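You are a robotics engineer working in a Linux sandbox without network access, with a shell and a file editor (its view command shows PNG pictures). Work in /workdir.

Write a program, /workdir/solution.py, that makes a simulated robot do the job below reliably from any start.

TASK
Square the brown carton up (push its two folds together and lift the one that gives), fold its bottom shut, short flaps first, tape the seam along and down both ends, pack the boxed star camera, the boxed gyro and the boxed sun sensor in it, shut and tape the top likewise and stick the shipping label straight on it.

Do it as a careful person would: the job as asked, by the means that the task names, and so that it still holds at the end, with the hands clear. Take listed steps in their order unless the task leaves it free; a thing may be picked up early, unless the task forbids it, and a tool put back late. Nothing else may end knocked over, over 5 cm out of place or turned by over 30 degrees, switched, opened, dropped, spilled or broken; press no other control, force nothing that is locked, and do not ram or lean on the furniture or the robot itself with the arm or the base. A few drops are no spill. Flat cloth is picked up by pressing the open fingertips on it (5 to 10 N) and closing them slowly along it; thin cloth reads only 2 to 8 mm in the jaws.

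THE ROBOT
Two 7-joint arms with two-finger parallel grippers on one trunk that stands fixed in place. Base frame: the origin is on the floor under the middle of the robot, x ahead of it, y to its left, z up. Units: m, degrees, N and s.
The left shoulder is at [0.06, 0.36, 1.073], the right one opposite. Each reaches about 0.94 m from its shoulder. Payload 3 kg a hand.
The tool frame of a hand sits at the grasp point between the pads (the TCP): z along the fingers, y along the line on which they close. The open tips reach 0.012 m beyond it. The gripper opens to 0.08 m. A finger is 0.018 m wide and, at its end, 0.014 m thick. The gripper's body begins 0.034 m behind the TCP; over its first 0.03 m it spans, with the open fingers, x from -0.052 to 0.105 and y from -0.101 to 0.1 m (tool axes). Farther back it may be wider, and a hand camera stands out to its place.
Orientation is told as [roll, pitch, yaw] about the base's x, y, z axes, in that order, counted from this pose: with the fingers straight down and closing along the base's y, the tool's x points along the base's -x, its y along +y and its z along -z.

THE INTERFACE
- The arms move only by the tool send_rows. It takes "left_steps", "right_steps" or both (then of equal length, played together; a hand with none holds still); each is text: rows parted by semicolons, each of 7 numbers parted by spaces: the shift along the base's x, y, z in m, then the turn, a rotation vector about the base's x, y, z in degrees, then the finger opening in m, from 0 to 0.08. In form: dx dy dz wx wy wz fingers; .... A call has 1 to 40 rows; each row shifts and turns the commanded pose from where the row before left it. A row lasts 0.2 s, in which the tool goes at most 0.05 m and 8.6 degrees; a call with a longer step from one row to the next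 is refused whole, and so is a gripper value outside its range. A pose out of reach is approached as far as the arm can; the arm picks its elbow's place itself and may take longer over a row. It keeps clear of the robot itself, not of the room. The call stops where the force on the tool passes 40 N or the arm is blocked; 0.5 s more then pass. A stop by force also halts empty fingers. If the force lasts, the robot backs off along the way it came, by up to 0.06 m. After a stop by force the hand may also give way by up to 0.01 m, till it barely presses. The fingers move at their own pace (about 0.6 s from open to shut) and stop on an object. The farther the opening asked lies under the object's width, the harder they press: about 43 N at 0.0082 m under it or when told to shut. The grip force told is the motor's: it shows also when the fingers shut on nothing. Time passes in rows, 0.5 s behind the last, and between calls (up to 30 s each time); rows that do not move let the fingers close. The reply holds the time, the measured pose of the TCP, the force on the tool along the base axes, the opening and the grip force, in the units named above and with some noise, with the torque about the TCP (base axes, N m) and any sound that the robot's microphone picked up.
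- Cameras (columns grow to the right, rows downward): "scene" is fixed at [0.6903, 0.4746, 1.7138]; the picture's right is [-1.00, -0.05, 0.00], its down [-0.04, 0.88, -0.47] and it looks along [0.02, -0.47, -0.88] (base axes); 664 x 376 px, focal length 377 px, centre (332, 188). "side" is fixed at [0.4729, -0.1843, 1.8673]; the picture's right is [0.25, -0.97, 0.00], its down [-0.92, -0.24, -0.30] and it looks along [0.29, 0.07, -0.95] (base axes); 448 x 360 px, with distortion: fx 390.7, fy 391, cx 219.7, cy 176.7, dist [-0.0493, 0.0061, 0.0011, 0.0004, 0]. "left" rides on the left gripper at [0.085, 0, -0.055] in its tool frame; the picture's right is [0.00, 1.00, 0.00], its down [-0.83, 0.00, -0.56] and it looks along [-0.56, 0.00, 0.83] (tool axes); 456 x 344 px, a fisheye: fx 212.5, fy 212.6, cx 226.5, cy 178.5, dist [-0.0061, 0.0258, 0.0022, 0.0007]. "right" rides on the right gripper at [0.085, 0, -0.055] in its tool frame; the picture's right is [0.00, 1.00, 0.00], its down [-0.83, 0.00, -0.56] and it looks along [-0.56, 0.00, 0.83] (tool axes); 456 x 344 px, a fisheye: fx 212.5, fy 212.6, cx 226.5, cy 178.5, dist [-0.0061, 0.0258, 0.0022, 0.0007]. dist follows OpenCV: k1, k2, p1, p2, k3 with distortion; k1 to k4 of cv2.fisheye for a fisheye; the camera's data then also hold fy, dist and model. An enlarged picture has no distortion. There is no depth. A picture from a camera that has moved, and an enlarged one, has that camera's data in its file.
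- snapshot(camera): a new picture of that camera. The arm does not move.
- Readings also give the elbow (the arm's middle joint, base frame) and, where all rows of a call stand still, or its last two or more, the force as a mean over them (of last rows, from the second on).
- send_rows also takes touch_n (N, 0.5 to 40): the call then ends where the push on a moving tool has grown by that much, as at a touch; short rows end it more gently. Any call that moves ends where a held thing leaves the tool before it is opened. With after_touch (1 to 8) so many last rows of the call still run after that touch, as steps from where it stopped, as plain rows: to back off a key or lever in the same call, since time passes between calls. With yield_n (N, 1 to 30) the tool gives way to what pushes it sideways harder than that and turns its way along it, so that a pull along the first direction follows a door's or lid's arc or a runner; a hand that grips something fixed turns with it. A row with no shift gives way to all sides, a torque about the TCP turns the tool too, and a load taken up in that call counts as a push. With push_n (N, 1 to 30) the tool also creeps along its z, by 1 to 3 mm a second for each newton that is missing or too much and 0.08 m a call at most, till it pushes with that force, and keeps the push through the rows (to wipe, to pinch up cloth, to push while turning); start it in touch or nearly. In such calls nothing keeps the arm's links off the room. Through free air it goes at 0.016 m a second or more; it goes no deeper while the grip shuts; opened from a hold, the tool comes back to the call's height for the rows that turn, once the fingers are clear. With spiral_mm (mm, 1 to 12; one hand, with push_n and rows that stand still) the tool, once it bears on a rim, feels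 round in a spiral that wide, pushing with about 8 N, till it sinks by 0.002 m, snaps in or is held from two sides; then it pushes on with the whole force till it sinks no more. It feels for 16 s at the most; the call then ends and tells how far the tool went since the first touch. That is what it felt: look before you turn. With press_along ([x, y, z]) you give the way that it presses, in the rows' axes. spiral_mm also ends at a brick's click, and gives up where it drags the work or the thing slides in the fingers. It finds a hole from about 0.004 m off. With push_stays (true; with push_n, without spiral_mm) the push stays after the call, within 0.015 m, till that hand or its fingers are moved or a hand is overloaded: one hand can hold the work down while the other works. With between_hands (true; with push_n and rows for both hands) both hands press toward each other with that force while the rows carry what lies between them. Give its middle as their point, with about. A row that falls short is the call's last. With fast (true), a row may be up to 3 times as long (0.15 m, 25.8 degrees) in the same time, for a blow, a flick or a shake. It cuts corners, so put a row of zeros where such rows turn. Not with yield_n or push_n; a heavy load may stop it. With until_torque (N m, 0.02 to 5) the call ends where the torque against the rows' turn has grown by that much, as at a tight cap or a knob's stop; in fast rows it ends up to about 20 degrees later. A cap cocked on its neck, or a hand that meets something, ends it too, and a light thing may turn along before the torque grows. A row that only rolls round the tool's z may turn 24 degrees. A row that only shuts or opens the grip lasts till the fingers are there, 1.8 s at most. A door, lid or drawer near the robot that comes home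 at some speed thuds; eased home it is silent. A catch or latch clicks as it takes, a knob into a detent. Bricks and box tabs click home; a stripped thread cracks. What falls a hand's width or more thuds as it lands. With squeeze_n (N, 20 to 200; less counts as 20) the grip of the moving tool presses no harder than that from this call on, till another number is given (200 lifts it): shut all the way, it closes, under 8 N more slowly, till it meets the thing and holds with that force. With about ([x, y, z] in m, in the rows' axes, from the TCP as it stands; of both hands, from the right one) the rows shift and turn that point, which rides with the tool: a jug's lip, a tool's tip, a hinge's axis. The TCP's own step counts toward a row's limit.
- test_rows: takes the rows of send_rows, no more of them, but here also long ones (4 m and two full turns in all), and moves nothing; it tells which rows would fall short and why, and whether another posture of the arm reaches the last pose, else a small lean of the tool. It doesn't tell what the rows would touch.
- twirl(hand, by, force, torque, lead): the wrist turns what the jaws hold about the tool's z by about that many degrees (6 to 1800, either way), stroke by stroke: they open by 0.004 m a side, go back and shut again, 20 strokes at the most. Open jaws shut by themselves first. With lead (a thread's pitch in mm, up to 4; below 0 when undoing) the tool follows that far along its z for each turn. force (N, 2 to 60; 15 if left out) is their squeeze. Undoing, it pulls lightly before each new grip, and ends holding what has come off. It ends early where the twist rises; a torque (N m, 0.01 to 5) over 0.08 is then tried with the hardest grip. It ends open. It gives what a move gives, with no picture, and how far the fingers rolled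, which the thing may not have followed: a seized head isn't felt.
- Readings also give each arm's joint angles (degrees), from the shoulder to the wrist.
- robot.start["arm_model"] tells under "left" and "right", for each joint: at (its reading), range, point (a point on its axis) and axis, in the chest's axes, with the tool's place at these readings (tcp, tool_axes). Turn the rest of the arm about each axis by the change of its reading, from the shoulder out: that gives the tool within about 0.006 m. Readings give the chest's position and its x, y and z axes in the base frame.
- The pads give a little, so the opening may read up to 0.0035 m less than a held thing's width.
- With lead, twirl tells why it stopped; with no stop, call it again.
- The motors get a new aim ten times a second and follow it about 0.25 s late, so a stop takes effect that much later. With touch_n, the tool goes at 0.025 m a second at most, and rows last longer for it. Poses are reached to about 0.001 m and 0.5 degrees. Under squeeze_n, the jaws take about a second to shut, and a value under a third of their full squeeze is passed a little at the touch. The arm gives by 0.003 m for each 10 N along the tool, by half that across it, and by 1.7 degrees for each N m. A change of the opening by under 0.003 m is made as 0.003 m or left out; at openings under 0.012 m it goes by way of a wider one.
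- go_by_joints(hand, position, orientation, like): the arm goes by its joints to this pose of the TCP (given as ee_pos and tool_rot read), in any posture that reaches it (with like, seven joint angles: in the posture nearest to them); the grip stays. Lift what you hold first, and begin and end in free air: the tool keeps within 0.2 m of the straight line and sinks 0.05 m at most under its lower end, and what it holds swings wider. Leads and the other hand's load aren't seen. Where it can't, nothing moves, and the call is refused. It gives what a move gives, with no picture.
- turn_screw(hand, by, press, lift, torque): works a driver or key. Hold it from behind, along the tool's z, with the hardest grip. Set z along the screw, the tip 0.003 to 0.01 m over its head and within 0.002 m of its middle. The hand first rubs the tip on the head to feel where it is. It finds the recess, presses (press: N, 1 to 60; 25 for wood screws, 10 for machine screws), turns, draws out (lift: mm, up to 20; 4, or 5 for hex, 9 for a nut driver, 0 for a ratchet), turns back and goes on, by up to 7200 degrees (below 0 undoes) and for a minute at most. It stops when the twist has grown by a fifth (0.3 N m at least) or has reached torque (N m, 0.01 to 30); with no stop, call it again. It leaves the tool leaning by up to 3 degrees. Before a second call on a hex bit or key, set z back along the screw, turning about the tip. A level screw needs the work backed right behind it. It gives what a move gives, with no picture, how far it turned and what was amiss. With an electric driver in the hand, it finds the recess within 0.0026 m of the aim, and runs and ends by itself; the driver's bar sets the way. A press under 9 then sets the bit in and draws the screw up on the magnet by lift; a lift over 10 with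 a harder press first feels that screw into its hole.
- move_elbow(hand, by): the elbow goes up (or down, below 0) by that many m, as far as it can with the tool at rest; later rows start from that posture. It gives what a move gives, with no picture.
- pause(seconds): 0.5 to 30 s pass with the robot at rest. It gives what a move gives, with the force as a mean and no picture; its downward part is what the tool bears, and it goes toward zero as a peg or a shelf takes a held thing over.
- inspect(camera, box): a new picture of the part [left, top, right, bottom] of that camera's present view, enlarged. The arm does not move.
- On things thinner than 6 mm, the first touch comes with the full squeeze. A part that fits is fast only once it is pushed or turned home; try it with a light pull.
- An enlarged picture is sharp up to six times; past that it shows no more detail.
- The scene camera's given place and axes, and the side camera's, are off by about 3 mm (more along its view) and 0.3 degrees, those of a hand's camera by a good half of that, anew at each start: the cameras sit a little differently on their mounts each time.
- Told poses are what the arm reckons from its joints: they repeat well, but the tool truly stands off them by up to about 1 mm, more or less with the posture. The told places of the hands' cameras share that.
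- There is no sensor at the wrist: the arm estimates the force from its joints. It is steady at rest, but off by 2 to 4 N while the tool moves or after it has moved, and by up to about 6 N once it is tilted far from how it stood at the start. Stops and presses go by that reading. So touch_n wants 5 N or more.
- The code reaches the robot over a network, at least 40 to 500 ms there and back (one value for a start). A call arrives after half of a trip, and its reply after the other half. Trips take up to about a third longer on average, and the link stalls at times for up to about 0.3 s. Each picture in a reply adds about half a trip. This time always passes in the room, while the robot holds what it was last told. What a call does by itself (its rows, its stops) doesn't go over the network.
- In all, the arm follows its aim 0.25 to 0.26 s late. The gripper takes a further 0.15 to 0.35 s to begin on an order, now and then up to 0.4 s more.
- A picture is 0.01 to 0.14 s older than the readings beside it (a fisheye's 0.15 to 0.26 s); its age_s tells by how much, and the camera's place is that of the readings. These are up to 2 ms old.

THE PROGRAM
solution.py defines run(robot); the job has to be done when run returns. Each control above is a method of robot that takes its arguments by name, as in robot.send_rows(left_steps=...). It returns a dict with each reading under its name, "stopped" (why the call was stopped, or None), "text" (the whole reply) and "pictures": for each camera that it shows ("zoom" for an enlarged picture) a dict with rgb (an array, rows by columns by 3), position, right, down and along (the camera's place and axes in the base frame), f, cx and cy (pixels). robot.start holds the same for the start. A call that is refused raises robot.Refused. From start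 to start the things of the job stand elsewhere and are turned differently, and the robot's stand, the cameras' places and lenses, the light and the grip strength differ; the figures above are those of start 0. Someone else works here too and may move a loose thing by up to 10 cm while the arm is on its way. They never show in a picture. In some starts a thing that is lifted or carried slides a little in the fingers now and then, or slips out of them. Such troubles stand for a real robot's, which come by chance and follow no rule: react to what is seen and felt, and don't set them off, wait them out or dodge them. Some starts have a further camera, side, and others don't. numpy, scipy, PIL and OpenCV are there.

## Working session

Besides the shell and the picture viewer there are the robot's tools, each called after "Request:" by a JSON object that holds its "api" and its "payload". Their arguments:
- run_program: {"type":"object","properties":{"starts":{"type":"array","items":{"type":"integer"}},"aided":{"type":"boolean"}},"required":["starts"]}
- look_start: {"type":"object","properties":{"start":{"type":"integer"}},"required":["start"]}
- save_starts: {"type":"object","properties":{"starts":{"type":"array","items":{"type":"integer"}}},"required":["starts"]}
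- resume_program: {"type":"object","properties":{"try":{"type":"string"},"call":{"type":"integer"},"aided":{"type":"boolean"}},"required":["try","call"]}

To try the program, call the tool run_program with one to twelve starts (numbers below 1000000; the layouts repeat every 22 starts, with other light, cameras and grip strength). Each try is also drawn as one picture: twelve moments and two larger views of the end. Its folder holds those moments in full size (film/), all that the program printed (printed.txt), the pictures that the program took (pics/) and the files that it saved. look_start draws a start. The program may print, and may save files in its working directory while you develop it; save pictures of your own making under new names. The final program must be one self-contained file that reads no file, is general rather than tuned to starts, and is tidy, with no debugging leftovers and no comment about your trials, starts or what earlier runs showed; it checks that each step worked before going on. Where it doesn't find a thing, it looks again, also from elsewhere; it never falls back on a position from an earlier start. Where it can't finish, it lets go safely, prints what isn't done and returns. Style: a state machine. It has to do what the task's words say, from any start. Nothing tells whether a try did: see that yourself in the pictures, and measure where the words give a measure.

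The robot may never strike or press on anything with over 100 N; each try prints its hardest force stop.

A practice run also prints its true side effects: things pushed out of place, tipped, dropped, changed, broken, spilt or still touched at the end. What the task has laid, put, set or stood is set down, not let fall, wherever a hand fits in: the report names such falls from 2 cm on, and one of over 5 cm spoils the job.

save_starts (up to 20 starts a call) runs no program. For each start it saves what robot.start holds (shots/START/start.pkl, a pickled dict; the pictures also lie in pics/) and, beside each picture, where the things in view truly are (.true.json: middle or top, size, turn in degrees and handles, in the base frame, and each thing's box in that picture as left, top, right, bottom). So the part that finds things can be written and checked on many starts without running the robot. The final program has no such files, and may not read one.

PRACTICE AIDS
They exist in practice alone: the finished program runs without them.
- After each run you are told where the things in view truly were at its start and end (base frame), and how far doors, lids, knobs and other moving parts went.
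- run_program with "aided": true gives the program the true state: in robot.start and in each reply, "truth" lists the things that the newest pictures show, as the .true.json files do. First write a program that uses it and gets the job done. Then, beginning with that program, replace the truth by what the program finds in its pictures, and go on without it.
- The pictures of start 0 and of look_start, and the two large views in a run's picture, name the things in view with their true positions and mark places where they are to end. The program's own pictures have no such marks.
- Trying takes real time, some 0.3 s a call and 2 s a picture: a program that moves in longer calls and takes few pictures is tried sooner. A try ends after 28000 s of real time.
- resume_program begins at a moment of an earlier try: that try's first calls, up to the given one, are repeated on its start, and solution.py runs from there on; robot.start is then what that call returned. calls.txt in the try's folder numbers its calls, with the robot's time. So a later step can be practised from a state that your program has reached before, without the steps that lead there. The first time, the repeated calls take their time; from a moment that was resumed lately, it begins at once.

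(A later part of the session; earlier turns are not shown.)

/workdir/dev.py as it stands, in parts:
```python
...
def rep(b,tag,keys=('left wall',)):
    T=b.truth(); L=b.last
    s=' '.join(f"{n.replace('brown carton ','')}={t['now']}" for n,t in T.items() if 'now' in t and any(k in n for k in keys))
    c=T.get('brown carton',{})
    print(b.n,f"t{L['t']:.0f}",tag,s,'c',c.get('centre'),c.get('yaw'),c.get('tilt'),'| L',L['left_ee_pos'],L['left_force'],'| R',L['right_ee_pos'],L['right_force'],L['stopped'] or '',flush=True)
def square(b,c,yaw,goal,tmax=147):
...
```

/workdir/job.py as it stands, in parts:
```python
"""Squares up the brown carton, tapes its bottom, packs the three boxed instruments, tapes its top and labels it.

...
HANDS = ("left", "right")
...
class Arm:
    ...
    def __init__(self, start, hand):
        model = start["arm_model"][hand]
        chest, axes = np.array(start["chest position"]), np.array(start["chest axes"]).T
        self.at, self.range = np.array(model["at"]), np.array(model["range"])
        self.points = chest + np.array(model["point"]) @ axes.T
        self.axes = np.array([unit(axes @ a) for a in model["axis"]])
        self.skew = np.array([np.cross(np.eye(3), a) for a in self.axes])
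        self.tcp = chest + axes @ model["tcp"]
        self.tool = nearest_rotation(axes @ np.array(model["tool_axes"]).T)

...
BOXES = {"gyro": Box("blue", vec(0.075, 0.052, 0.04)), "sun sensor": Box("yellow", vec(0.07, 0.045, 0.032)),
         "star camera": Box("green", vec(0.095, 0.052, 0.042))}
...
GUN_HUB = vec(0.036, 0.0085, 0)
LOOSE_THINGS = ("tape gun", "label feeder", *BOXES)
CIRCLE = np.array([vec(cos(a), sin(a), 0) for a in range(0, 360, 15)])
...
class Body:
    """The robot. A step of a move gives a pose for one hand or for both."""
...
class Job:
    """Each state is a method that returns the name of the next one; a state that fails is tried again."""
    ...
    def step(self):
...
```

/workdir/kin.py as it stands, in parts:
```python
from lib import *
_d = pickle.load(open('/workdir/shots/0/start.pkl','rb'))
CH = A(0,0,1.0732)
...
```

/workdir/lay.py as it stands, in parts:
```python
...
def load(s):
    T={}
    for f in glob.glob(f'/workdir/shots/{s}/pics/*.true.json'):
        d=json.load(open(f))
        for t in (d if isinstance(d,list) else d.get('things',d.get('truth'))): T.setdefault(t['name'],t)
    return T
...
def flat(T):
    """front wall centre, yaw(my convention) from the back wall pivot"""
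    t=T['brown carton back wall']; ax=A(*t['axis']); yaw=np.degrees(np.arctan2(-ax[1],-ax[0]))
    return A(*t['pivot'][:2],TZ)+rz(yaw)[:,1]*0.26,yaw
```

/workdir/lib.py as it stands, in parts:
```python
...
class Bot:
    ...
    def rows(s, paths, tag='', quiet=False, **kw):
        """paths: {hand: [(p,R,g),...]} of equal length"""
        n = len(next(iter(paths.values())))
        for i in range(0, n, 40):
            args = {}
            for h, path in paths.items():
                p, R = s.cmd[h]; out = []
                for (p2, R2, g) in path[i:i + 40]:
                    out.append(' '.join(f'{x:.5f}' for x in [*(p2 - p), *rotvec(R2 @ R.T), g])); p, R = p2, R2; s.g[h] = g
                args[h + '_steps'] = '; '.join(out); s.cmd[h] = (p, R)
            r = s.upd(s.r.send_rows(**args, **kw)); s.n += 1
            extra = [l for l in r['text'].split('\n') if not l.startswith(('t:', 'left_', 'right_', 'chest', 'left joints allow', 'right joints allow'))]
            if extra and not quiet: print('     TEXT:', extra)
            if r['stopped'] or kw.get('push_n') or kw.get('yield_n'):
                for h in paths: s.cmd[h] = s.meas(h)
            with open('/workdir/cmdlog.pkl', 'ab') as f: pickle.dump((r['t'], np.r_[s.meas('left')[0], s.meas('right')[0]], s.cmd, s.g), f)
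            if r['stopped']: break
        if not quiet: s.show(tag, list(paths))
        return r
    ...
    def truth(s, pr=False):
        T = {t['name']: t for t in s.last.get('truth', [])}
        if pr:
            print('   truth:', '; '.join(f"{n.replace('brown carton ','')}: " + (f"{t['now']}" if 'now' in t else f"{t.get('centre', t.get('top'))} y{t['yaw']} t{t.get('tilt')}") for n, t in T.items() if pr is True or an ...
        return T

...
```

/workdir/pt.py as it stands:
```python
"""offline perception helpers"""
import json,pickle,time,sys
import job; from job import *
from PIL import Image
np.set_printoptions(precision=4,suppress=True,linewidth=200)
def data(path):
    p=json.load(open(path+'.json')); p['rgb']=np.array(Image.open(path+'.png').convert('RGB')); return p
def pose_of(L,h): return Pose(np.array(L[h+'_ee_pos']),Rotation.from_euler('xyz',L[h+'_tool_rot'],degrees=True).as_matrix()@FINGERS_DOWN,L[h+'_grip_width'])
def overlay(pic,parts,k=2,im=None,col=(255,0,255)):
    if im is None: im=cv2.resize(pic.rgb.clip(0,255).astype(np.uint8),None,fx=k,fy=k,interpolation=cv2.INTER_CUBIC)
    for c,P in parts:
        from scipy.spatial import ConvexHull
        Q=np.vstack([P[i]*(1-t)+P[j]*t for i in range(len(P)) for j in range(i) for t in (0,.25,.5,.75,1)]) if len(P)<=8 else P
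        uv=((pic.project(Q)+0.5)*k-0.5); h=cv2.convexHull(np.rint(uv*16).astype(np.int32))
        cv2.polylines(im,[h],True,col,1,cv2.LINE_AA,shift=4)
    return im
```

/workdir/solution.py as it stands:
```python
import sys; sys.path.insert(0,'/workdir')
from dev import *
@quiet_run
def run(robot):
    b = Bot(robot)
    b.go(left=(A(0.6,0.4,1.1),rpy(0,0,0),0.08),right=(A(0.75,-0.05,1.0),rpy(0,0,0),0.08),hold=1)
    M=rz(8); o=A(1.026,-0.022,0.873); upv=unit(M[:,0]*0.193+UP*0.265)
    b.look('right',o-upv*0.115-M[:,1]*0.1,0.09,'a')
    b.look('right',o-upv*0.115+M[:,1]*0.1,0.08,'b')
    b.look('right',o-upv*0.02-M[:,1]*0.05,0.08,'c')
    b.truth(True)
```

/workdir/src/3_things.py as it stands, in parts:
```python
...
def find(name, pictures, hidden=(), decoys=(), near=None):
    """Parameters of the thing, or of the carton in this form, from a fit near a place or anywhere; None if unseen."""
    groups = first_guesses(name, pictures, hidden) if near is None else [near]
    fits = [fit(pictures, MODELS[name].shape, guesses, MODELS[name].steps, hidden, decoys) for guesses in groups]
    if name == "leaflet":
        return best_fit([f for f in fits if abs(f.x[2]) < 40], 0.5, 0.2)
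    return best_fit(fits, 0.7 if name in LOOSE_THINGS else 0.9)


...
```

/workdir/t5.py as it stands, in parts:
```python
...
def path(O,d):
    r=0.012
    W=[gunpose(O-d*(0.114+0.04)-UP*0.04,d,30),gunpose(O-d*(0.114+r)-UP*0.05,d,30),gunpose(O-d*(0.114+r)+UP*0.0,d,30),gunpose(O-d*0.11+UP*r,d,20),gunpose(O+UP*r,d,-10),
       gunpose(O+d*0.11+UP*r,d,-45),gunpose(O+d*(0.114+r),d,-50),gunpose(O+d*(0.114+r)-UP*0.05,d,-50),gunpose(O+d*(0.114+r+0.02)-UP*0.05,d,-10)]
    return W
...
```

```bash
cd /workdir && cat > tail.py <<'E'


# ================================================================ development tail (not in the final program)
import sys, os, pickle, time, traceback
np.set_printoptions(precision=4, suppress=True, linewidth=220)
exec(open('/workdir/cfg.py').read())
class Tap:
    def __init__(s, robot): s._r = robot; s.start = robot.start; s.Refused = robot.Refused; s.n = 0; s.t = robot.start.get('t', 0); s.truth = {}; s.note(robot.start)
    def note(s, r):
        if r.get('truth'): s.truth = {t['name']: t for t in r['truth']}
    def __getattr__(s, name):
        fn = getattr(s._r, name)
        def call(**k):
            fr = sys._getframe(1)
            while fr.f_back and not isinstance(fr.f_locals.get('self'), Job): fr = fr.f_back
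            try: r = fn(**k)
            except Exception as e:
                print(f'  REFUSED {name}: {str(e)[:300]}'); raise
            s.n += 1; s.t = r.get('t', s.t); s.note(r)
            line = f'  [{s.n} {s.t:.0f}s] {fr.f_code.co_name}:{fr.f_lineno} {name[:4]}'
            if 'left_ee_pos' in r:
                for h in HANDS:
                    if h + '_steps' in k or k.get('hand') == h:
                        line += f" | {h[0].upper()} {np.array(r[h+'_ee_pos'])} F{np.round(r[h+'_force']).astype(int)} g{r[h+'_grip_width']} q{np.round(r[h+'_joint angles']).astype(int)}"
                ex = [l for l in r['text'].split('\n') if l and not l.startswith(('t:', 'left_', 'right_', 'chest', 'left joints allow', 'right joints allow', 'hardest press', 'stops so far'))]
                if ex: line += '\n      TEXT ' + ' / '.join(ex)[:400]
                if any(w in fr.f_code.co_name for w in WATCH): line += '\n      ' + s.brief()
            else: line += ' ' + str(k.get('camera'))
            print(' '.join(line.split(' ')).replace('   ', ' ').replace('  ', ' '), flush=True)
            return r
        return call
    def brief(s, keys=None):
        out = []
        for n, t in s.truth.items():
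            if keys and not any(k in n for k in keys): continue
            if 'now' in t:
                if 'back wall' in n or 'right wall' in n: continue
                w = n.split()[2:]; out.append(f"{w[0][0]}{w[1][0]}={t['now']}" if n.startswith('brown') else f"{n}={t['now']}")
            elif keys or n == 'brown carton': out.append(f"{n.replace('boxed ', '')} {t.get('centre', t.get('top'))} y{t.get('yaw')} t{t.get('tilt')}")
        return 'truth: ' + ' '.join(out)
_find, _fit = find, fit
def fit(*a, **k):
    f = _fit(*a, **k); FITS.append(f); return f
FITS = []
def find(name, *a, **k):
    del FITS[:]; x = _find(name, *a, **k)
    key = {'tape gun': ('gun',), 'label feeder': ('label',), 'leaflet': ('leaflet',)}.get(name, (name,) if name in BOXES else ('brown',))
    print(f'    find {name}: {x} fits', [(round(f.match, 2), round(f.seen, 2)) + (() if x is not None else (f.x.round(3).tolist(),)) for f in FITS], TAP.brief(key)); return x
_slip = Job.slip
def slip(self):
    del FITS[:]
    try: x = _slip(self)
    finally: print('    slip', self.grasp.name, FITS[-1] if FITS else None, TAP.brief((self.grasp.name,)))
    return x
Job.slip = slip
def run(robot):
    global TAP
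    so = sys.stdout; sys.stdout = open('log.txt', 'w'); w0 = time.time(); summary = []
    try:
        TAP = Tap(robot)
        if 'arm_model' not in robot.start or robot.start.get('t', 0) > 1:
            n, job = pickle.load(open('/workdir/runs/' + RESUME, 'rb')); job.body.robot = TAP; TAP.n = n
            for k, v in Job(type('R', (), {'start': pickle.load(open('/workdir/shots/0/start.pkl', 'rb'))})).__dict__.items(): job.__dict__.setdefault(k, v)
        else: job = Job(TAP)
        while job.state != 'done':
            job.body.robot = None; pickle.dump((TAP.n, job), open(f'state_{TAP.n}.pkl', 'wb')); job.body.robot = TAP
            state = job.state; print(f'STATE {state} call {TAP.n} t={TAP.t:.0f} wall={time.time()-w0:.0f}', flush=True)
            if hook(job): break
            job.step()
        so.write(f'last state {state} t={TAP.t:.0f}\n')
    except Exception:
        traceback.print_exc(file=sys.stdout); so.write(traceback.format_exc()[-500:])
    finally:
        sys.stdout.close(); sys.stdout = so
        so.write(''.join(l for l in open('log.txt') if not l.startswith((' ', 'STATE', 'Trace')))[:500])
E
cat > cfg.py <<'E'
RESUME=None
WATCH=('square_up','tip_over','fold_','spread','drag')
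def hook(job): return job.state=='tip_on_end'
E
cat > build.sh <<'E'
#!/bin/bash
cd /workdir && cat src/[0-9]*.py > job.py && cat job.py tail.py > solution.py
E
./build.sh; python3 -c "import solution"
```

```text
(no output)
```

Request:
{"api": "run_program", "payload": {"starts": [0,1,4,17], "aided": true}}

```text
start 0: the program ran to its end; ended at 0 s after 0 calls; force stops 0; side effects: none; picture: runs/044_start0/film.png
truly, at the start (base frame, m): brown carton middle [0.746, 0.009, 0.742], turned -93.0 degrees; boxed star camera middle [0.8, -0.554, 0.761], turned -23.0 degrees; brown carton inside top [0.701, 0.011, 0.818], turned -93.0 degrees; boxed gyro middle [0.612, 0.324, 0.76], turned -6.0 degrees; boxed sun sensor middle [0.602, 0.224, 0.756], turned -90.0 degrees; shipping label middle [0.844, 0.329, 0.815], turned -66.0 degrees; brown carton back bottom flap middle [0.65, -0.137, 0.751], turned to 0.0 degrees (shut 90.0, open 0.0); brown carton back wall middle [0.739, -0.141, 0.751], turned to 178.0 degrees (shut 90.0, open 0.0); brown carton front bottom flap middle [0.657, 0.013, 0.742], turned to 0.0 degrees (shut 90.0, open 0.0); brown carton left bottom flap middle [0.663, 0.048, 0.748], turned to 0.0 degrees (shut 90.0, open 0.0); label feeder middle [0.868, 0.339, 0.777], turned -66.0 degrees; red tape gun middle [0.76, -0.35, 0.769], turned -7.0 degrees; brown carton left wall middle [0.747, 0.044, 0.748], turned to 2.0 degrees (shut 90.0, open 0.0); brown carton back top flap middle [0.828, -0.145, 0.751], turned to 0.0 degrees (shut 90.0, open 0.0)
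truly, at the end (base frame, m): brown carton middle [0.746, 0.009, 0.742], turned -93.0 degrees; boxed star camera middle [0.8, -0.554, 0.761], turned -23.0 degrees; brown carton inside top [0.701, 0.011, 0.818], turned -93.0 degrees; boxed gyro middle [0.612, 0.324, 0.76], turned -6.0 degrees; boxed sun sensor middle [0.602, 0.224, 0.756], turned -90.0 degrees; shipping label middle [0.844, 0.329, 0.815], turned -66.0 degrees; brown carton back bottom flap middle [0.65, -0.137, 0.751], turned to 0.0 degrees (shut 90.0, open 0.0); brown carton back wall middle [0.739, -0.141, 0.751], turned to 178.0 degrees (shut 90.0, open 0.0); brown carton front bottom flap middle [0.657, 0.013, 0.742], turned to 0.0 degrees (shut 90.0, open 0.0); brown carton left bottom flap middle [0.663, 0.048, 0.748], turned to 0.0 degrees (shut 90.0, open 0.0); label feeder middle [0.868, 0.339, 0.777], turned -66.0 degrees; red tape gun middle [0.76, -0.35, 0.769], turned -7.0 degrees; brown carton left wall middle [0.747, 0.044, 0.748], turned to 2.0 degrees (shut 90.0, open 0.0); brown carton back top flap middle [0.828, -0.145, 0.751], turned to 0.0 degrees (shut 90.0, open 0.0)
truly, parts that move: brown carton back bottom flap turns from 90 (shut) to 0 (open) degrees: 0 at the start, 0 to 0 on the way, 0 at the end; brown carton back wall turns from 90 (shut) to 0 (open) degrees: 178 at the start, 178 to 178 on the way, 178 at the end; brown carton front bottom flap turns from 90 (shut) to 0 (open) degrees: 0 at the start, 0 to 0 on the way, 0 at the end; brown carton left bottom flap turns from 90 (shut) to 0 (open) degrees: 0 at the start, 0 to 0 on the way, 0 at the end; brown carton left wall turns from 90 (shut) to 0 (open) degrees: 2 at the start, 2 to 2 on the way, 2 at the end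; brown carton back top flap turns from 90 (shut) to 0 (open) degrees: 0 at the start, 0 to 0 on the way, 0 at the end
Traceback (most recent call last):
  File "solution.py", line 1737, in run
    job.body.robot = None; pickle.dump((TAP.n, job), open(f'state_{TAP.n}.pkl', 'wb')); job.body.robot = TAP
                           ~~~~~~~~~~~^^^^^^^^^^^^^^^^^^^^^^^^^^^^^^^^^^^^^^^^^^^^^^^^
_pickle.PicklingError: Can't pickle <class '<run_path>.Job'>: import of module '<run_path>' failed
_pickle.PicklingError: Can't pickle <class '<run_path>.Job'>: import of module '<run_path>' failed

start 1: the program ran to its end; ended at 0 s after 0 calls; force stops 0; side effects: none; picture: runs/044_start1/film.png
truly, at the start (base frame, m): brown carton middle [0.725, 0.125, 0.742], turned -103.0 degrees; boxed star camera middle [0.732, -0.48, 0.761], turned -41.0 degrees; brown carton inside top [0.681, 0.136, 0.818], turned -103.0 degrees; boxed gyro middle [0.604, 0.357, 0.76], turned 165.0 degrees; boxed sun sensor middle [0.915, 0.281, 0.756], turned 58.0 degrees; shipping label middle [0.782, 0.42, 0.815], turned -92.0 degrees; red tape gun middle [0.697, -0.212, 0.769], turned 4.0 degrees; brown carton back wall middle [0.69, -0.021, 0.751], turned to 178.0 degrees (shut 90.0, open 0.0); brown carton back bottom flap middle [0.603, 0.0, 0.751], turned to 0.0 degrees (shut 90.0, open 0.0); brown carton back top flap middle [0.776, -0.041, 0.751], turned to 0.0 degrees (shut 90.0, open 0.0); brown carton left bottom flap middle [0.65, 0.179, 0.748], turned to 0.0 degrees (shut 90.0, open 0.0); brown carton front bottom flap middle [0.638, 0.146, 0.742], turned to 0.0 degrees (shut 90.0, open 0.0); brown carton front top flap middle [0.811, 0.105, 0.742], turned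 to 0.0 degrees (shut 90.0, open 0.0); brown carton left wall middle [0.733, 0.159, 0.748], turned to 2.0 degrees (shut 90.0, open 0.0); brown carton left top flap middle [0.815, 0.14, 0.748], turned to 0.0 degrees (shut 90.0, open 0.0); leaflet middle [1.026, -0.022, 0.873], turned -82.0 degrees
truly, at the end (base frame, m): brown carton middle [0.725, 0.125, 0.742], turned -103.0 degrees; boxed star camera middle [0.732, -0.48, 0.761], turned -41.0 degrees; brown carton inside top [0.681, 0.136, 0.818], turned -103.0 degrees; boxed gyro middle [0.604, 0.357, 0.76], turned 165.0 degrees; boxed sun sensor middle [0.915, 0.281, 0.756], turned 58.0 degrees; shipping label middle [0.782, 0.42, 0.815], turned -92.0 degrees; red tape gun middle [0.697, -0.212, 0.769], turned 4.0 degrees; brown carton back wall middle [0.69, -0.021, 0.751], turned to 178.0 degrees (shut 90.0, open 0.0); brown carton back bottom flap middle [0.603, 0.0, 0.751], turned to 0.0 degrees (shut 90.0, open 0.0); brown carton back top flap middle [0.776, -0.041, 0.751], turned to 0.0 degrees (shut 90.0, open 0.0); brown carton left bottom flap middle [0.65, 0.179, 0.748], turned to 0.0 degrees (shut 90.0, open 0.0); brown carton front bottom flap middle [0.638, 0.146, 0.742], turned to 0.0 degrees (shut 90.0, open 0.0); brown carton front top flap middle [0.811, 0.105, 0.742], turned to 0.0 degrees (shut 90.0, open 0.0); brown carton left wall middle [0.733, 0.159, 0.748], turned to 2.0 degrees (shut 90.0, open 0.0); brown carton left top flap middle [0.815, 0.14, 0.748], turned to 0.0 degrees (shut 90.0, open 0.0); leaflet middle [1.026, -0.022, 0.873], turned -82.0 degrees
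truly, parts that move: brown carton back wall turns from 90 (shut) to 0 (open) degrees: 178 at the start, 178 to 178 on the way, 178 at the end; brown carton back bottom flap turns from 90 (shut) to 0 (open) degrees: 0 at the start, 0 to 0 on the way, 0 at the end; brown carton back top flap turns from 90 (shut) to 0 (open) degrees: 0 at the start, 0 to 0 on the way, 0 at the end; brown carton left bottom flap turns from 90 (shut) to 0 (open) degrees: 0 at the start, 0 to 0 on the way, 0 at the end; brown carton front bottom flap turns from 90 (shut) to 0 (open) degrees: 0 at the start, 0 to 0 on the way, 0 at the end; brown carton front top flap turns from 90 (shut) to 0 (open) degrees: 0 at the start, 0 to 0 on the way, 0 at the end; brown carton left wall turns from 90 (shut) to 0 (open) degrees: 2 at the start, 2 to 2 on the way, 2 at the end; brown carton left top flap turns from 90 (shut) to 0 (open) degrees: 0 at the start, 0 to 0 on the way, 0 at the end
Traceback (most recent call last):
  File "solution.py", line 1737, in run
    job.body.robot = None; pickle.dump((TAP.n, job), open(f'state_{TAP.n}.pkl', 'wb')); job.body.robot = TAP
                           ~~~~~~~~~~~^^^^^^^^^^^^^^^^^^^^^^^^^^^^^^^^^^^^^^^^^^^^^^^^
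_pickle.PicklingError: Can't pickle <class '<run_path>.Job'>: import of module '<run_path>' failed
_pickle.PicklingError: Can't pickle <class '<run_path>.Job'>: import of module '<run_path>' failed

start 4: the program ran to its end; ended at 0 s after 0 calls; force stops 0; side effects: none; picture: runs/044_start4/film.png
truly, at the start (base frame, m): brown carton middle [0.689, 0.081, 0.742], turned -82.0 degrees; boxed star camera middle [0.615, -0.478, 0.761], turned 3.0 degrees; brown carton inside top [0.645, 0.075, 0.818], turned -82.0 degrees; boxed gyro middle [0.706, 0.288, 0.76], turned 153.0 degrees; boxed sun sensor middle [0.817, 0.308, 0.756], turned -20.0 degrees; shipping label middle [0.689, 0.419, 0.815], turned -85.0 degrees; brown carton back bottom flap middle [0.623, -0.08, 0.751], turned to 0.0 degrees (shut 90.0, open 0.0); brown carton back wall middle [0.711, -0.067, 0.751], turned to 178.0 degrees (shut 90.0, open 0.0); red tape gun middle [0.71, -0.309, 0.769], turned 8.0 degrees; brown carton front bottom flap middle [0.601, 0.068, 0.742], turned to 0.0 degrees (shut 90.0, open 0.0); brown carton back top flap middle [0.799, -0.054, 0.751], turned to 0.0 degrees (shut 90.0, open 0.0); brown carton left bottom flap middle [0.6, 0.103, 0.748], turned to 0.0 degrees (shut 90.0, open 0.0); brown carton left wall middle [0.684, 0.116, 0.748], turned to 2.0 degrees (shut 90.0, open 0.0); label feeder middle [0.715, 0.422, 0.777], turned -85.0 degrees; brown carton front top flap middle [0.777, 0.094, 0.742], turned to 0.0 degrees (shut 90.0, open 0.0); brown carton left top flap middle [0.768, 0.128, 0.748], turned to 0.0 degrees (shut 90.0, open 0.0)
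truly, at the end (base frame, m): brown carton middle [0.689, 0.081, 0.742], turned -82.0 degrees; boxed star camera middle [0.615, -0.478, 0.761], turned 3.0 degrees; brown carton inside top [0.645, 0.075, 0.818], turned -82.0 degrees; boxed gyro middle [0.706, 0.288, 0.76], turned 153.0 degrees; boxed sun sensor middle [0.817, 0.308, 0.756], turned -20.0 degrees; shipping label middle [0.689, 0.419, 0.815], turned -85.0 degrees; brown carton back bottom flap middle [0.623, -0.08, 0.751], turned to 0.0 degrees (shut 90.0, open 0.0); brown carton back wall middle [0.711, -0.067, 0.751], turned to 178.0 degrees (shut 90.0, open 0.0); red tape gun middle [0.71, -0.309, 0.769], turned 8.0 degrees; brown carton front bottom flap middle [0.601, 0.068, 0.742], turned to 0.0 degrees (shut 90.0, open 0.0); brown carton back top flap middle [0.799, -0.054, 0.751], turned to 0.0 degrees (shut 90.0, open 0.0); brown carton left bottom flap middle [0.6, 0.103, 0.748], turned to 0.0 degrees (shut 90.0, open 0.0); brown carton left wall middle [0.684, 0.116, 0.748], turned to 2.0 degrees (shut 90.0, open 0.0); label feeder middle [0.715, 0.422, 0.777], turned -85.0 degrees; brown carton front top flap middle [0.777, 0.094, 0.742], turned to 0.0 degrees (shut 90.0, open 0.0); brown carton left top flap middle [0.768, 0.128, 0.748], turned to 0.0 degrees (shut 90.0, open 0.0)
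truly, parts that move: brown carton back bottom flap turns from 90 (shut) to 0 (open) degrees: 0 at the start, 0 to 0 on the way, 0 at the end; brown carton back wall turns from 90 (shut) to 0 (open) degrees: 178 at the start, 178 to 178 on the way, 178 at the end; brown carton front bottom flap turns from 90 (shut) to 0 (open) degrees: 0 at the start, 0 to 0 on the way, 0 at the end; brown carton back top flap turns from 90 (shut) to 0 (open) degrees: 0 at the start, 0 to 0 on the way, 0 at the end; brown carton left bottom flap turns from 90 (shut) to 0 (open) degrees: 0 at the start, 0 to 0 on the way, 0 at the end; brown carton left wall turns from 90 (shut) to 0 (open) degrees: 2 at the start, 2 to 2 on the way, 2 at the end; brown carton front top flap turns from 90 (shut) to 0 (open) degrees: 0 at the start, 0 to 0 on the way, 0 at the end; brown carton left top flap turns from 90 (shut) to 0 (open) degrees: 0 at the start, 0 to 0 on the way, 0 at the end
Traceback (most recent call last):
  File "solution.py", line 1737, in run
    job.body.robot = None; pickle.dump((TAP.n, job), open(f'state_{TAP.n}.pkl', 'wb')); job.body.robot = TAP
                           ~~~~~~~~~~~^^^^^^^^^^^^^^^^^^^^^^^^^^^^^^^^^^^^^^^^^^^^^^^^
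_pickle.PicklingError: Can't pickle <class '<run_path>.Job'>: import of module '<run_path>' failed
_pickle.PicklingError: Can't pickle <class '<run_path>.Job'>: import of module '<run_path>' failed

start 17: the program ran to its end; ended at 0 s after 0 calls; force stops 0; side effects: none; picture: runs/044_start17/film.png
truly, at the start (base frame, m): brown carton middle [0.688, -0.114, 0.742], turned -107.0 degrees; boxed star camera middle [0.639, -0.566, 0.761], turned 137.0 degrees; brown carton inside top [0.645, -0.1, 0.818], turned -107.0 degrees; boxed gyro middle [0.923, -0.138, 0.76], turned 120.0 degrees; boxed sun sensor middle [0.75, 0.145, 0.756], turned -110.0 degrees; shipping label middle [0.907, 0.2, 0.815], turned -102.0 degrees; brown carton back bottom flap middle [0.559, -0.231, 0.751], turned to 0.0 degrees (shut 90.0, open 0.0); brown carton right bottom flap middle [0.552, -0.265, 0.744], turned to -0.0 degrees (shut 90.0, open 0.0); brown carton left bottom flap middle [0.617, -0.055, 0.748], turned to 0.0 degrees (shut 90.0, open 0.0); brown carton front bottom flap middle [0.603, -0.087, 0.742], turned to 0.0 degrees (shut 90.0, open 0.0); brown carton right wall middle [0.633, -0.291, 0.744], turned to 2.0 degrees (shut 90.0, open 0.0); brown carton back wall middle [0.643, -0.257, 0.751], turned to 178.0 degrees (shut 90.0, open 0.0); brown carton left wall middle [0.698, -0.08, 0.748], turned to 2.0 degrees (shut 90.0, open 0.0); brown carton left top flap middle [0.779, -0.105, 0.748], turned to 0.0 degrees (shut 90.0, open 0.0); brown carton back top flap middle [0.728, -0.283, 0.751], turned to 0.0 degrees (shut 90.0, open 0.0); brown carton front top flap middle [0.773, -0.14, 0.742], turned to 0.0 degrees (shut 90.0,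 open 0.0)
truly, at the end (base frame, m): brown carton middle [0.688, -0.114, 0.742], turned -107.0 degrees; boxed star camera middle [0.639, -0.566, 0.761], turned 137.0 degrees; brown carton inside top [0.645, -0.1, 0.818], turned -107.0 degrees; boxed gyro middle [0.923, -0.138, 0.76], turned 120.0 degrees; boxed sun sensor middle [0.75, 0.145, 0.756], turned -110.0 degrees; shipping label middle [0.907, 0.2, 0.815], turned -102.0 degrees; brown carton back bottom flap middle [0.559, -0.231, 0.751], turned to 0.0 degrees (shut 90.0, open 0.0); brown carton right bottom flap middle [0.552, -0.265, 0.744], turned to -0.0 degrees (shut 90.0, open 0.0); brown carton left bottom flap middle [0.617, -0.055, 0.748], turned to 0.0 degrees (shut 90.0, open 0.0); brown carton front bottom flap middle [0.603, -0.087, 0.742], turned to 0.0 degrees (shut 90.0, open 0.0); brown carton right wall middle [0.633, -0.291, 0.744], turned to 2.0 degrees (shut 90.0, open 0.0); brown carton back wall middle [0.643, -0.257, 0.751], turned to 178.0 degrees (shut 90.0, open 0.0); brown carton left wall middle [0.698, -0.08, 0.748], turned to 2.0 degrees (shut 90.0, open 0.0); brown carton left top flap middle [0.779, -0.105, 0.748], turned to 0.0 degrees (shut 90.0, open 0.0); brown carton back top flap middle [0.728, -0.283, 0.751], turned to 0.0 degrees (shut 90.0, open 0.0); brown carton front top flap middle [0.773, -0.14, 0.742], turned to 0.0 degrees (shut 90.0, open 0.0)
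truly, parts that move: brown carton back bottom flap turns from 90 (shut) to 0 (open) degrees: 0 at the start, 0 to 0 on the way, 0 at the end; brown carton right bottom flap turns from 90 (shut) to 0 (open) degrees: -0 at the start, -0 to -0 on the way, -0 at the end; brown carton left bottom flap turns from 90 (shut) to 0 (open) degrees: 0 at the start, 0 to 0 on the way, 0 at the end; brown carton front bottom flap turns from 90 (shut) to 0 (open) degrees: 0 at the start, 0 to 0 on the way, 0 at the end; brown carton right wall turns from 90 (shut) to 0 (open) degrees: 2 at the start, 2 to 2 on the way, 2 at the end; brown carton back wall turns from 90 (shut) to 0 (open) degrees: 178 at the start, 178 to 178 on the way, 178 at the end; brown carton left wall turns from 90 (shut) to 0 (open) degrees: 2 at the start, 2 to 2 on the way, 2 at the end; brown carton left top flap turns from 90 (shut) to 0 (open) degrees: 0 at the start, 0 to 0 on the way, 0 at the end
Traceback (most recent call last):
  File "solution.py", line 1737, in run
    job.body.robot = None; pickle.dump((TAP.n, job), open(f'state_{TAP.n}.pkl', 'wb')); job.body.robot = TAP
                           ~~~~~~~~~~~^^^^^^^^^^^^^^^^^^^^^^^^^^^^^^^^^^^^^^^^^^^^^^^^
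_pickle.PicklingError: Can't pickle <class '<run_path>.Job'>: import of module '<run_path>' failed
_pickle.PicklingError: Can't pickle <class '<run_path>.Job'>: import of module '<run_path>' failed
```

```bash
cd /workdir && cat > build.sh <<'E'
#!/bin/bash
cd /workdir && cat src/[0-9]*.py > job.py && cat job.py tail.py > devjob.py
cat > solution.py <<'F'
import sys, shutil
sys.path.insert(0, '/workdir')
shutil.copy('/workdir/devjob.py', 'devjob_copy.txt')
from devjob import run
F
E
./build.sh; cat > fake.py <<'E'
"""runs devjob against the kinematic mock with the start's pictures, to catch crashes in the wrapper"""
import sys,os; sys.argv=sys.argv[:1]; sys.path.insert(0,'/workdir')
import mock,devjob,numpy as np
class F(mock.Mock):
    def snapshot(s,camera): return dict(pictures={camera:s.start['pictures'][camera]},text='',stopped=None,truth=list(__import__('lay').load(0).values()))
r=F(0)
class J:
    state='x'; places={}
    def blocks(s,*a): return []
r.job=J(); r.job.body=mock.Body(r)
os.makedirs('/tmp/f',exist_ok=True); os.chdir('/tmp/f'); devjob.run(r); print(open('log.txt').read()[:2500])
E
python3 fake.py
```

```text
last state make_room t=12
make_room: the fingers missed the gyro
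STATE survey call 0 t=0 wall=0
 [1 2s] travel:1094 send | L [0.67 0.27 1.1 ] F[ 0 15 0] g0.08 q[ 5 11 4 100 -1 69 9] | R [ 0.67 -0.22 1.1 ] F[ 0 -15 0] g0.08 q[11 13 2 98 -1 70 13]
 [2 2s] look_from:1100 snap left
 [3 2s] look_from:1100 snap right
    find tape gun: [ 0.7646 -0.3467 -5.4375] fits [(np.float64(0.71), np.float64(0.62)), (np.float64(0.4), np.float64(0.43))] truth: red tape gun [0.76, -0.35, 0.769] y-7.0 t0
    find label feeder: [ 0.845  0.328 24.125] fits [(np.float64(0.83), np.float64(0.72))] truth: shipping label [0.844, 0.329, 0.815] y-66.0 t0 label feeder [0.868, 0.339, 0.777] y-66.0 t0
    find gyro: [ 0.6105  0.3206 -7.9688  0.74  ] fits [(np.float64(0.91), np.float64(0.89))] truth: gyro [0.612, 0.324, 0.76] y-6.0 t0
    find sun sensor: [ 0.6025  0.2219 88.125   0.74  ] fits [(np.float64(0.92), np.float64(0.84))] truth: sun sensor [0.602, 0.224, 0.756] y-90.0 t0
    find star camera: [  0.8073  -0.5567 -24.375    0.74  ] fits [(np.float64(0.96), np.float64(0.86))] truth: star camera [0.8, -0.554, 0.761] y-23.0 t0
    find flat: [ 0.7491  0.0087 -1.5938  2.    ] fits [(np.float64(0.96), np.float64(0.92))] truth: brown carton [0.746, 0.009, 0.742] y-93.0 t0 brown carton inside [0.701, 0.011, 0.818] y-93.0 tNone bb=0.0 fb=0.0 lb=0.0 lw=2.0 bt=0.0
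    find leaflet: [ 0.5324 -0.7305 -1.5625] fits [(np.float64(0.45), np.float64(0.58)), (np.float64(0.34), np.float64(0.34)), (np.float64(0.17), np.float64(0.36)), (np.float64(0.45), np.float64(0.58)), (np.float64(0.31), np.float64(0.46)), (np.float64(0.66), np.float64(0.43))] truth: 
STATE make_room call 3 t=2 wall=2
 [4 5s] travel:1094 send | R [ 0.55 -0.42 1.1 ] F[ 0 -15 0] g0.08 q[ -1 -10 -6 126 -1 64 -6]
 [5 7s] travel:1094 send | L [0.6105 0.3206 0.864 ] F[ 0 15 0] g0.074 q[ 2 19 2 127 -1 34 -3]
 [6 7s] take_box:1249 snap left
    find gyro: [ 0.6124  0.3205 -6.3281  0.74  ] fits [(np.float64(0.99), np.float64(0.84))] truth: gyro [0.612, 0.324, 0.76] y-6.0 t0
 [7 8s] take:1163 send | L [0.6123 0.3205 0.819 ] F[ 0 15 0] g0.074 q[ 2 25 2 126 -2 29 -1]
 [8 10s] take:1164 send | L [0.6123 0.3205 0.774 ] F[ 0 15 0] g0.074 q[ 2 32 2 125 -2 24 -1]
 [9 12s] take:1165 send | L [0.6123 0.3205 0.774 ] F[ 0 15 0] g0.0 q[ 2 32 1 125 -2 24 -1]
make_room: the fingers missed the gyro
```

```bash
cd /workdir && sed -i 's/if abs(f.x\[2\]) < 40\], 0.5, 0.2)/if f.x[0] > 0.9 and abs(f.x[2]) < 40], 0.5, 0.2)/' src/3_things.py && sed -i "s/suppress=True, linewidth=220)/suppress=True, linewidth=220, legacy='1.25')/" tail.py && ./build.sh && python3 fake.py | sed -n 7,8p
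```

```text
    find tape gun: [ 0.7646 -0.3467 -5.4375] fits [(0.71, 0.62), (0.4, 0.43)] truth: red tape gun [0.76, -0.35, 0.769] y-7.0 t0
    find label feeder: [ 0.845  0.328 24.125] fits [(0.83, 0.72)] truth: shipping label [0.844, 0.329, 0.815] y-66.0 t0 label feeder [0.868, 0.339, 0.777] y-66.0 t0
```

Request:
{"api": "run_program", "payload": {"starts": [0,1,4,17], "aided": true}}

```text
start 0: the program ran to its end; ended at 216 s after 114 calls; force stops 1, the hardest at 41 N; side effects: pk carton back bottom is still touched; pk carton front bottom is still touched; pk gun is still touched; picture: runs/045_start0/film.png
truly, at the start (base frame, m): brown carton middle [0.746, 0.009, 0.742], turned -93.0 degrees; boxed star camera middle [0.8, -0.554, 0.761], turned -23.0 degrees; brown carton inside top [0.701, 0.011, 0.818], turned -93.0 degrees; boxed gyro middle [0.612, 0.324, 0.76], turned -6.0 degrees; boxed sun sensor middle [0.602, 0.224, 0.756], turned -90.0 degrees; shipping label middle [0.844, 0.329, 0.815], turned -66.0 degrees; brown carton back bottom flap middle [0.65, -0.137, 0.751], turned to 0.0 degrees (shut 90.0, open 0.0); brown carton back wall middle [0.739, -0.141, 0.751], turned to 178.0 degrees (shut 90.0, open 0.0); brown carton front bottom flap middle [0.657, 0.013, 0.742], turned to 0.0 degrees (shut 90.0, open 0.0); brown carton left bottom flap middle [0.663, 0.048, 0.748], turned to 0.0 degrees (shut 90.0, open 0.0); label feeder middle [0.868, 0.339, 0.777], turned -66.0 degrees; red tape gun middle [0.76, -0.35, 0.769], turned -7.0 degrees; brown carton left wall middle [0.747, 0.044, 0.748], turned to 2.0 degrees (shut 90.0, open 0.0); brown carton back top flap middle [0.828, -0.145, 0.751], turned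 to 0.0 degrees (shut 90.0, open 0.0)
truly, at the end (base frame, m): brown carton middle [0.604, -0.104, 0.866], turned -18.0 degrees; boxed star camera middle [0.8, -0.554, 0.761], turned -23.0 degrees; brown carton inside top [0.628, -0.031, 0.911], turned -18.0 degrees; boxed gyro middle [0.58, 0.375, 0.76], turned 0.0 degrees; boxed sun sensor middle [0.701, 0.48, 0.756], turned -90.0 degrees; shipping label middle [0.844, 0.329, 0.815], turned -66.0 degrees; brown carton left bottom flap middle [0.56, -0.01, 0.911], turned to 92.9 degrees (shut 90.0, open 0.0); red tape gun middle [0.815, -0.092, 1.053], turned 161.0 degrees; brown carton back bottom flap middle [0.645, 0.004, 0.917], turned to 90.3 degrees (shut 90.0, open 0.0); brown carton left wall middle [0.524, 0.004, 0.866], turned to 87.9 degrees (shut 90.0, open 0.0); brown carton front bottom flap middle [0.616, -0.068, 0.917], turned to 90.3 degrees (shut 90.0, open 0.0); brown carton back wall middle [0.657, 0.04, 0.866], turned to 92.1 degrees (shut 90.0, open 0.0); brown carton right bottom flap middle [0.701, -0.054, 0.913], turned to 90.2 degrees (shut 90.0, open 0.0); brown carton left top flap middle [0.524, 0.004, 0.782], turned to 0.0 degrees (shut 90.0, open 0.0); brown carton back top flap middle [0.657, 0.04, 0.778], turned to 0.3 degrees (shut 90.0, open 0.0); brown carton front top flap middle [0.604, -0.103, 0.778], turned to 1.3 degrees (shut 90.0, open 0.0)
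truly, parts that move: brown carton back bottom flap turns from 90 (shut) to 0 (open) degrees: 0 at the start, 0 to 90.4 on the way, 90.3 at the end; brown carton back wall turns from 90 (shut) to 0 (open) degrees: 178 at the start, 45.6 to 178 on the way, 92.1 at the end; brown carton front bottom flap turns from 90 (shut) to 0 (open) degrees: 0 at the start, -1.8 to 90.4 on the way, 90.3 at the end; brown carton left bottom flap turns from 90 (shut) to 0 (open) degrees: 0 at the start, 0 to 158.7 on the way, 92.9 at the end; brown carton left wall turns from 90 (shut) to 0 (open) degrees: 2 at the start, 2 to 134.4 on the way, 87.9 at the end; brown carton back top flap turns from 90 (shut) to 0 (open) degrees: 0 at the start, -0.1 to 1.1 on the way, 0.3 at the end; brown carton left top flap turns from 90 (shut) to 0 (open) degrees: 0 at the start, 0 to 0 on the way, 0 at the end; brown carton front top flap turns from 90 (shut) to 0 (open) degrees: 0 at the start, 0 to 2.6 on the way, 1.3 at the end
last state tape t=216
tape: stopped in row 5 (right hand): the force on the tool passed its limit at 41 N (the readings are from after the stop); the commanded pose is now the measured one

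start 1: the program ran to its end; ended at 221 s after 111 calls; force stops 0; side effects: none; picture: runs/045_start1/film.png
truly, at the start (base frame, m): brown carton middle [0.725, 0.125, 0.742], turned -103.0 degrees; boxed star camera middle [0.732, -0.48, 0.761], turned -41.0 degrees; brown carton inside top [0.681, 0.136, 0.818], turned -103.0 degrees; boxed gyro middle [0.604, 0.357, 0.76], turned 165.0 degrees; boxed sun sensor middle [0.915, 0.281, 0.756], turned 58.0 degrees; shipping label middle [0.782, 0.42, 0.815], turned -92.0 degrees; red tape gun middle [0.697, -0.212, 0.769], turned 4.0 degrees; brown carton back wall middle [0.69, -0.021, 0.751], turned to 178.0 degrees (shut 90.0, open 0.0); brown carton back bottom flap middle [0.603, 0.0, 0.751], turned to 0.0 degrees (shut 90.0, open 0.0); brown carton back top flap middle [0.776, -0.041, 0.751], turned to 0.0 degrees (shut 90.0, open 0.0); brown carton left bottom flap middle [0.65, 0.179, 0.748], turned to 0.0 degrees (shut 90.0, open 0.0); brown carton front bottom flap middle [0.638, 0.146, 0.742], turned to 0.0 degrees (shut 90.0, open 0.0); brown carton front top flap middle [0.811, 0.105, 0.742], turned to 0.0 degrees (shut 90.0, open 0.0); brown carton left wall middle [0.733, 0.159, 0.748], turned to 2.0 degrees (shut 90.0, open 0.0); brown carton left top flap middle [0.815, 0.14, 0.748], turned to 0.0 degrees (shut 90.0, open 0.0); leaflet middle [1.026, -0.022, 0.873], turned -82.0 degrees
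truly, at the end (base frame, m): boxed star camera middle [0.732, -0.48, 0.761], turned -41.0 degrees; boxed gyro middle [0.604, 0.357, 0.76], turned 165.0 degrees; boxed sun sensor middle [0.915, 0.281, 0.756], turned 58.0 degrees; shipping label middle [0.782, 0.42, 0.815], turned -92.0 degrees; red tape gun middle [0.808, -0.317, 0.769], turned 1.0 degrees; label feeder middle [0.808, 0.42, 0.777], turned -92.0 degrees
truly, parts that move: brown carton back wall turns from 90 (shut) to 0 (open) degrees: 178 at the start, 46.6 to 178 on the way, 92.5 at the end; brown carton back bottom flap turns from 90 (shut) to 0 (open) degrees: 0 at the start, 0 to 89 on the way, 81 at the end; brown carton back top flap turns from 90 (shut) to 0 (open) degrees: 0 at the start, -1.9 to 0.7 on the way, -1.7 at the end; brown carton left bottom flap turns from 90 (shut) to 0 (open) degrees: 0 at the start, 0 to 153.5 on the way, 89.6 at the end; brown carton front bottom flap turns from 90 (shut) to 0 (open) degrees: 0 at the start, -1.2 to 89.4 on the way, 86.2 at the end; brown carton front top flap turns from 90 (shut) to 0 (open) degrees: 0 at the start, 0 to 4.5 on the way, 3.6 at the end; brown carton left wall turns from 90 (shut) to 0 (open) degrees: 2 at the start, 2 to 133.4 on the way, 87.5 at the end; brown carton left top flap turns from 90 (shut) to 0 (open) degrees: 0 at the start, 0 to 0 on the way, 0 at the end
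last state check_tape t=221
check_tape: the carton does not stand as it should

start 4: the program ran to its end; ended at 25 s after 15 calls; force stops 0; side effects: pk gyro is still touched; picture: runs/045_start4/film.png
truly, at the start (base frame, m): brown carton middle [0.689, 0.081, 0.742], turned -82.0 degrees; boxed star camera middle [0.615, -0.478, 0.761], turned 3.0 degrees; brown carton inside top [0.645, 0.075, 0.818], turned -82.0 degrees; boxed gyro middle [0.706, 0.288, 0.76], turned 153.0 degrees; boxed sun sensor middle [0.817, 0.308, 0.756], turned -20.0 degrees; shipping label middle [0.689, 0.419, 0.815], turned -85.0 degrees; brown carton back bottom flap middle [0.623, -0.08, 0.751], turned to 0.0 degrees (shut 90.0, open 0.0); brown carton back wall middle [0.711, -0.067, 0.751], turned to 178.0 degrees (shut 90.0, open 0.0); red tape gun middle [0.71, -0.309, 0.769], turned 8.0 degrees; brown carton front bottom flap middle [0.601, 0.068, 0.742], turned to 0.0 degrees (shut 90.0, open 0.0); brown carton back top flap middle [0.799, -0.054, 0.751], turned to 0.0 degrees (shut 90.0, open 0.0); brown carton left bottom flap middle [0.6, 0.103, 0.748], turned to 0.0 degrees (shut 90.0, open 0.0); brown carton left wall middle [0.684, 0.116, 0.748], turned to 2.0 degrees (shut 90.0, open 0.0); label feeder middle [0.715, 0.422, 0.777], turned -85.0 degrees; brown carton front top flap middle [0.777, 0.094, 0.742], turned to 0.0 degrees (shut 90.0, open 0.0); brown carton left top flap middle [0.768, 0.128, 0.748], turned to 0.0 degrees (shut 90.0, open 0.0)
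truly, at the end (base frame, m): brown carton middle [0.689, 0.081, 0.742], turned -82.0 degrees; boxed star camera middle [0.615, -0.478, 0.761], turned 3.0 degrees; brown carton inside top [0.645, 0.075, 0.818], turned -82.0 degrees; boxed gyro middle [0.581, 0.546, 0.765], turned 136.0 degrees; boxed sun sensor middle [0.817, 0.308, 0.756], turned -20.0 degrees; shipping label middle [0.689, 0.419, 0.815], turned -85.0 degrees; label feeder middle [0.715, 0.422, 0.777], turned -85.0 degrees; red tape gun middle [0.71, -0.309, 0.769], turned 8.0 degrees; brown carton left wall middle [0.684, 0.116, 0.748], turned to 2.0 degrees (shut 90.0, open 0.0); brown carton left bottom flap middle [0.6, 0.103, 0.748], turned to 0.0 degrees (shut 90.0, open 0.0)
truly, parts that move: brown carton back bottom flap turns from 90 (shut) to 0 (open) degrees: 0 at the start, 0 to 0 on the way, 0 at the end; brown carton back wall turns from 90 (shut) to 0 (open) degrees: 178 at the start, 178 to 178 on the way, 178 at the end; brown carton front bottom flap turns from 90 (shut) to 0 (open) degrees: 0 at the start, 0 to 0 on the way, 0 at the end; brown carton back top flap turns from 90 (shut) to 0 (open) degrees: 0 at the start, 0 to 0 on the way, 0 at the end; brown carton left bottom flap turns from 90 (shut) to 0 (open) degrees: 0 at the start, 0 to 0 on the way, 0 at the end; brown carton left wall turns from 90 (shut) to 0 (open) degrees: 2 at the start, 2 to 2 on the way, 2 at the end; brown carton front top flap turns from 90 (shut) to 0 (open) degrees: 0 at the start, 0 to 0 on the way, 0 at the end; brown carton left top flap turns from 90 (shut) to 0 (open) degrees: 0 at the start, 0 to 0 on the way, 0 at the end
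last state make_room t=25
make_room: the gyro has met something

start 17: the program ran to its end; ended at 22 s after 13 calls; force stops 0; side effects: pk gyro is still touched; picture: runs/045_start17/film.png
truly, at the start (base frame, m): brown carton middle [0.688, -0.114, 0.742], turned -107.0 degrees; boxed star camera middle [0.639, -0.566, 0.761], turned 137.0 degrees; brown carton inside top [0.645, -0.1, 0.818], turned -107.0 degrees; boxed gyro middle [0.923, -0.138, 0.76], turned 120.0 degrees; boxed sun sensor middle [0.75, 0.145, 0.756], turned -110.0 degrees; shipping label middle [0.907, 0.2, 0.815], turned -102.0 degrees; brown carton back bottom flap middle [0.559, -0.231, 0.751], turned to 0.0 degrees (shut 90.0, open 0.0); brown carton right bottom flap middle [0.552, -0.265, 0.744], turned to -0.0 degrees (shut 90.0, open 0.0); brown carton left bottom flap middle [0.617, -0.055, 0.748], turned to 0.0 degrees (shut 90.0, open 0.0); brown carton front bottom flap middle [0.603, -0.087, 0.742], turned to 0.0 degrees (shut 90.0, open 0.0); brown carton right wall middle [0.633, -0.291, 0.744], turned to 2.0 degrees (shut 90.0, open 0.0); brown carton back wall middle [0.643, -0.257, 0.751], turned to 178.0 degrees (shut 90.0, open 0.0); brown carton left wall middle [0.698, -0.08, 0.748], turned to 2.0 degrees (shut 90.0, open 0.0); brown carton left top flap middle [0.779, -0.105, 0.748], turned to 0.0 degrees (shut 90.0, open 0.0); brown carton back top flap middle [0.728, -0.283, 0.751], turned to 0.0 degrees (shut 90.0, open 0.0); brown carton front top flap middle [0.773, -0.14, 0.742], turned to 0.0 degrees (shut 90.0, open 0.0)
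truly, at the end (base frame, m): brown carton middle [0.688, -0.114, 0.742], turned -107.0 degrees; boxed star camera middle [0.639, -0.566, 0.761], turned 137.0 degrees; brown carton inside top [0.645, -0.1, 0.818], turned -107.0 degrees; boxed gyro middle [0.731, -0.243, 1.057], turned 120.0 degrees; boxed sun sensor middle [0.75, 0.145, 0.756], turned -110.0 degrees; shipping label middle [0.907, 0.2, 0.815], turned -102.0 degrees; brown carton back top flap middle [0.728, -0.283, 0.751], turned to 0.0 degrees (shut 90.0, open 0.0); brown carton back wall middle [0.643, -0.257, 0.751], turned to 178.0 degrees (shut 90.0, open 0.0); brown carton right wall middle [0.633, -0.291, 0.744], turned to 2.0 degrees (shut 90.0, open 0.0); brown carton front top flap middle [0.773, -0.14, 0.742], turned to 0.0 degrees (shut 90.0, open 0.0); brown carton back bottom flap middle [0.559, -0.231, 0.751], turned to 0.0 degrees (shut 90.0, open 0.0); brown carton left top flap middle [0.779, -0.105, 0.748], turned to 0.0 degrees (shut 90.0, open 0.0); brown carton left wall middle [0.698, -0.08, 0.748], turned to 2.0 degrees (shut 90.0, open 0.0); brown carton right bottom flap middle [0.552, -0.265, 0.744], turned to -0.0 degrees (shut 90.0, open 0.0); brown carton front bottom flap middle [0.603, -0.087, 0.742], turned to 0.0 degrees (shut 90.0, open 0.0); brown carton left bottom flap middle [0.617, -0.055, 0.748], turned to 0.0 degrees (shut 90.0, open 0.0)
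truly, parts that move: brown carton back bottom flap turns from 90 (shut) to 0 (open) degrees: 0 at the start, 0 to 0 on the way, 0 at the end; brown carton right bottom flap turns from 90 (shut) to 0 (open) degrees: -0 at the start, -0 to -0 on the way, -0 at the end; brown carton left bottom flap turns from 90 (shut) to 0 (open) degrees: 0 at the start, 0 to 0 on the way, 0 at the end; brown carton front bottom flap turns from 90 (shut) to 0 (open) degrees: 0 at the start, 0 to 0 on the way, 0 at the end; brown carton right wall turns from 90 (shut) to 0 (open) degrees: 2 at the start, 2 to 2 on the way, 2 at the end; brown carton back wall turns from 90 (shut) to 0 (open) degrees: 178 at the start, 178 to 178 on the way, 178 at the end; brown carton left wall turns from 90 (shut) to 0 (open) degrees: 2 at the start, 2 to 2 on the way, 2 at the end; brown carton left top flap turns from 90 (shut) to 0 (open) degrees: 0 at the start, 0 to 0 on the way, 0 at the end
last state make_room t=22
make_room: it found no way there; nothing moved
```

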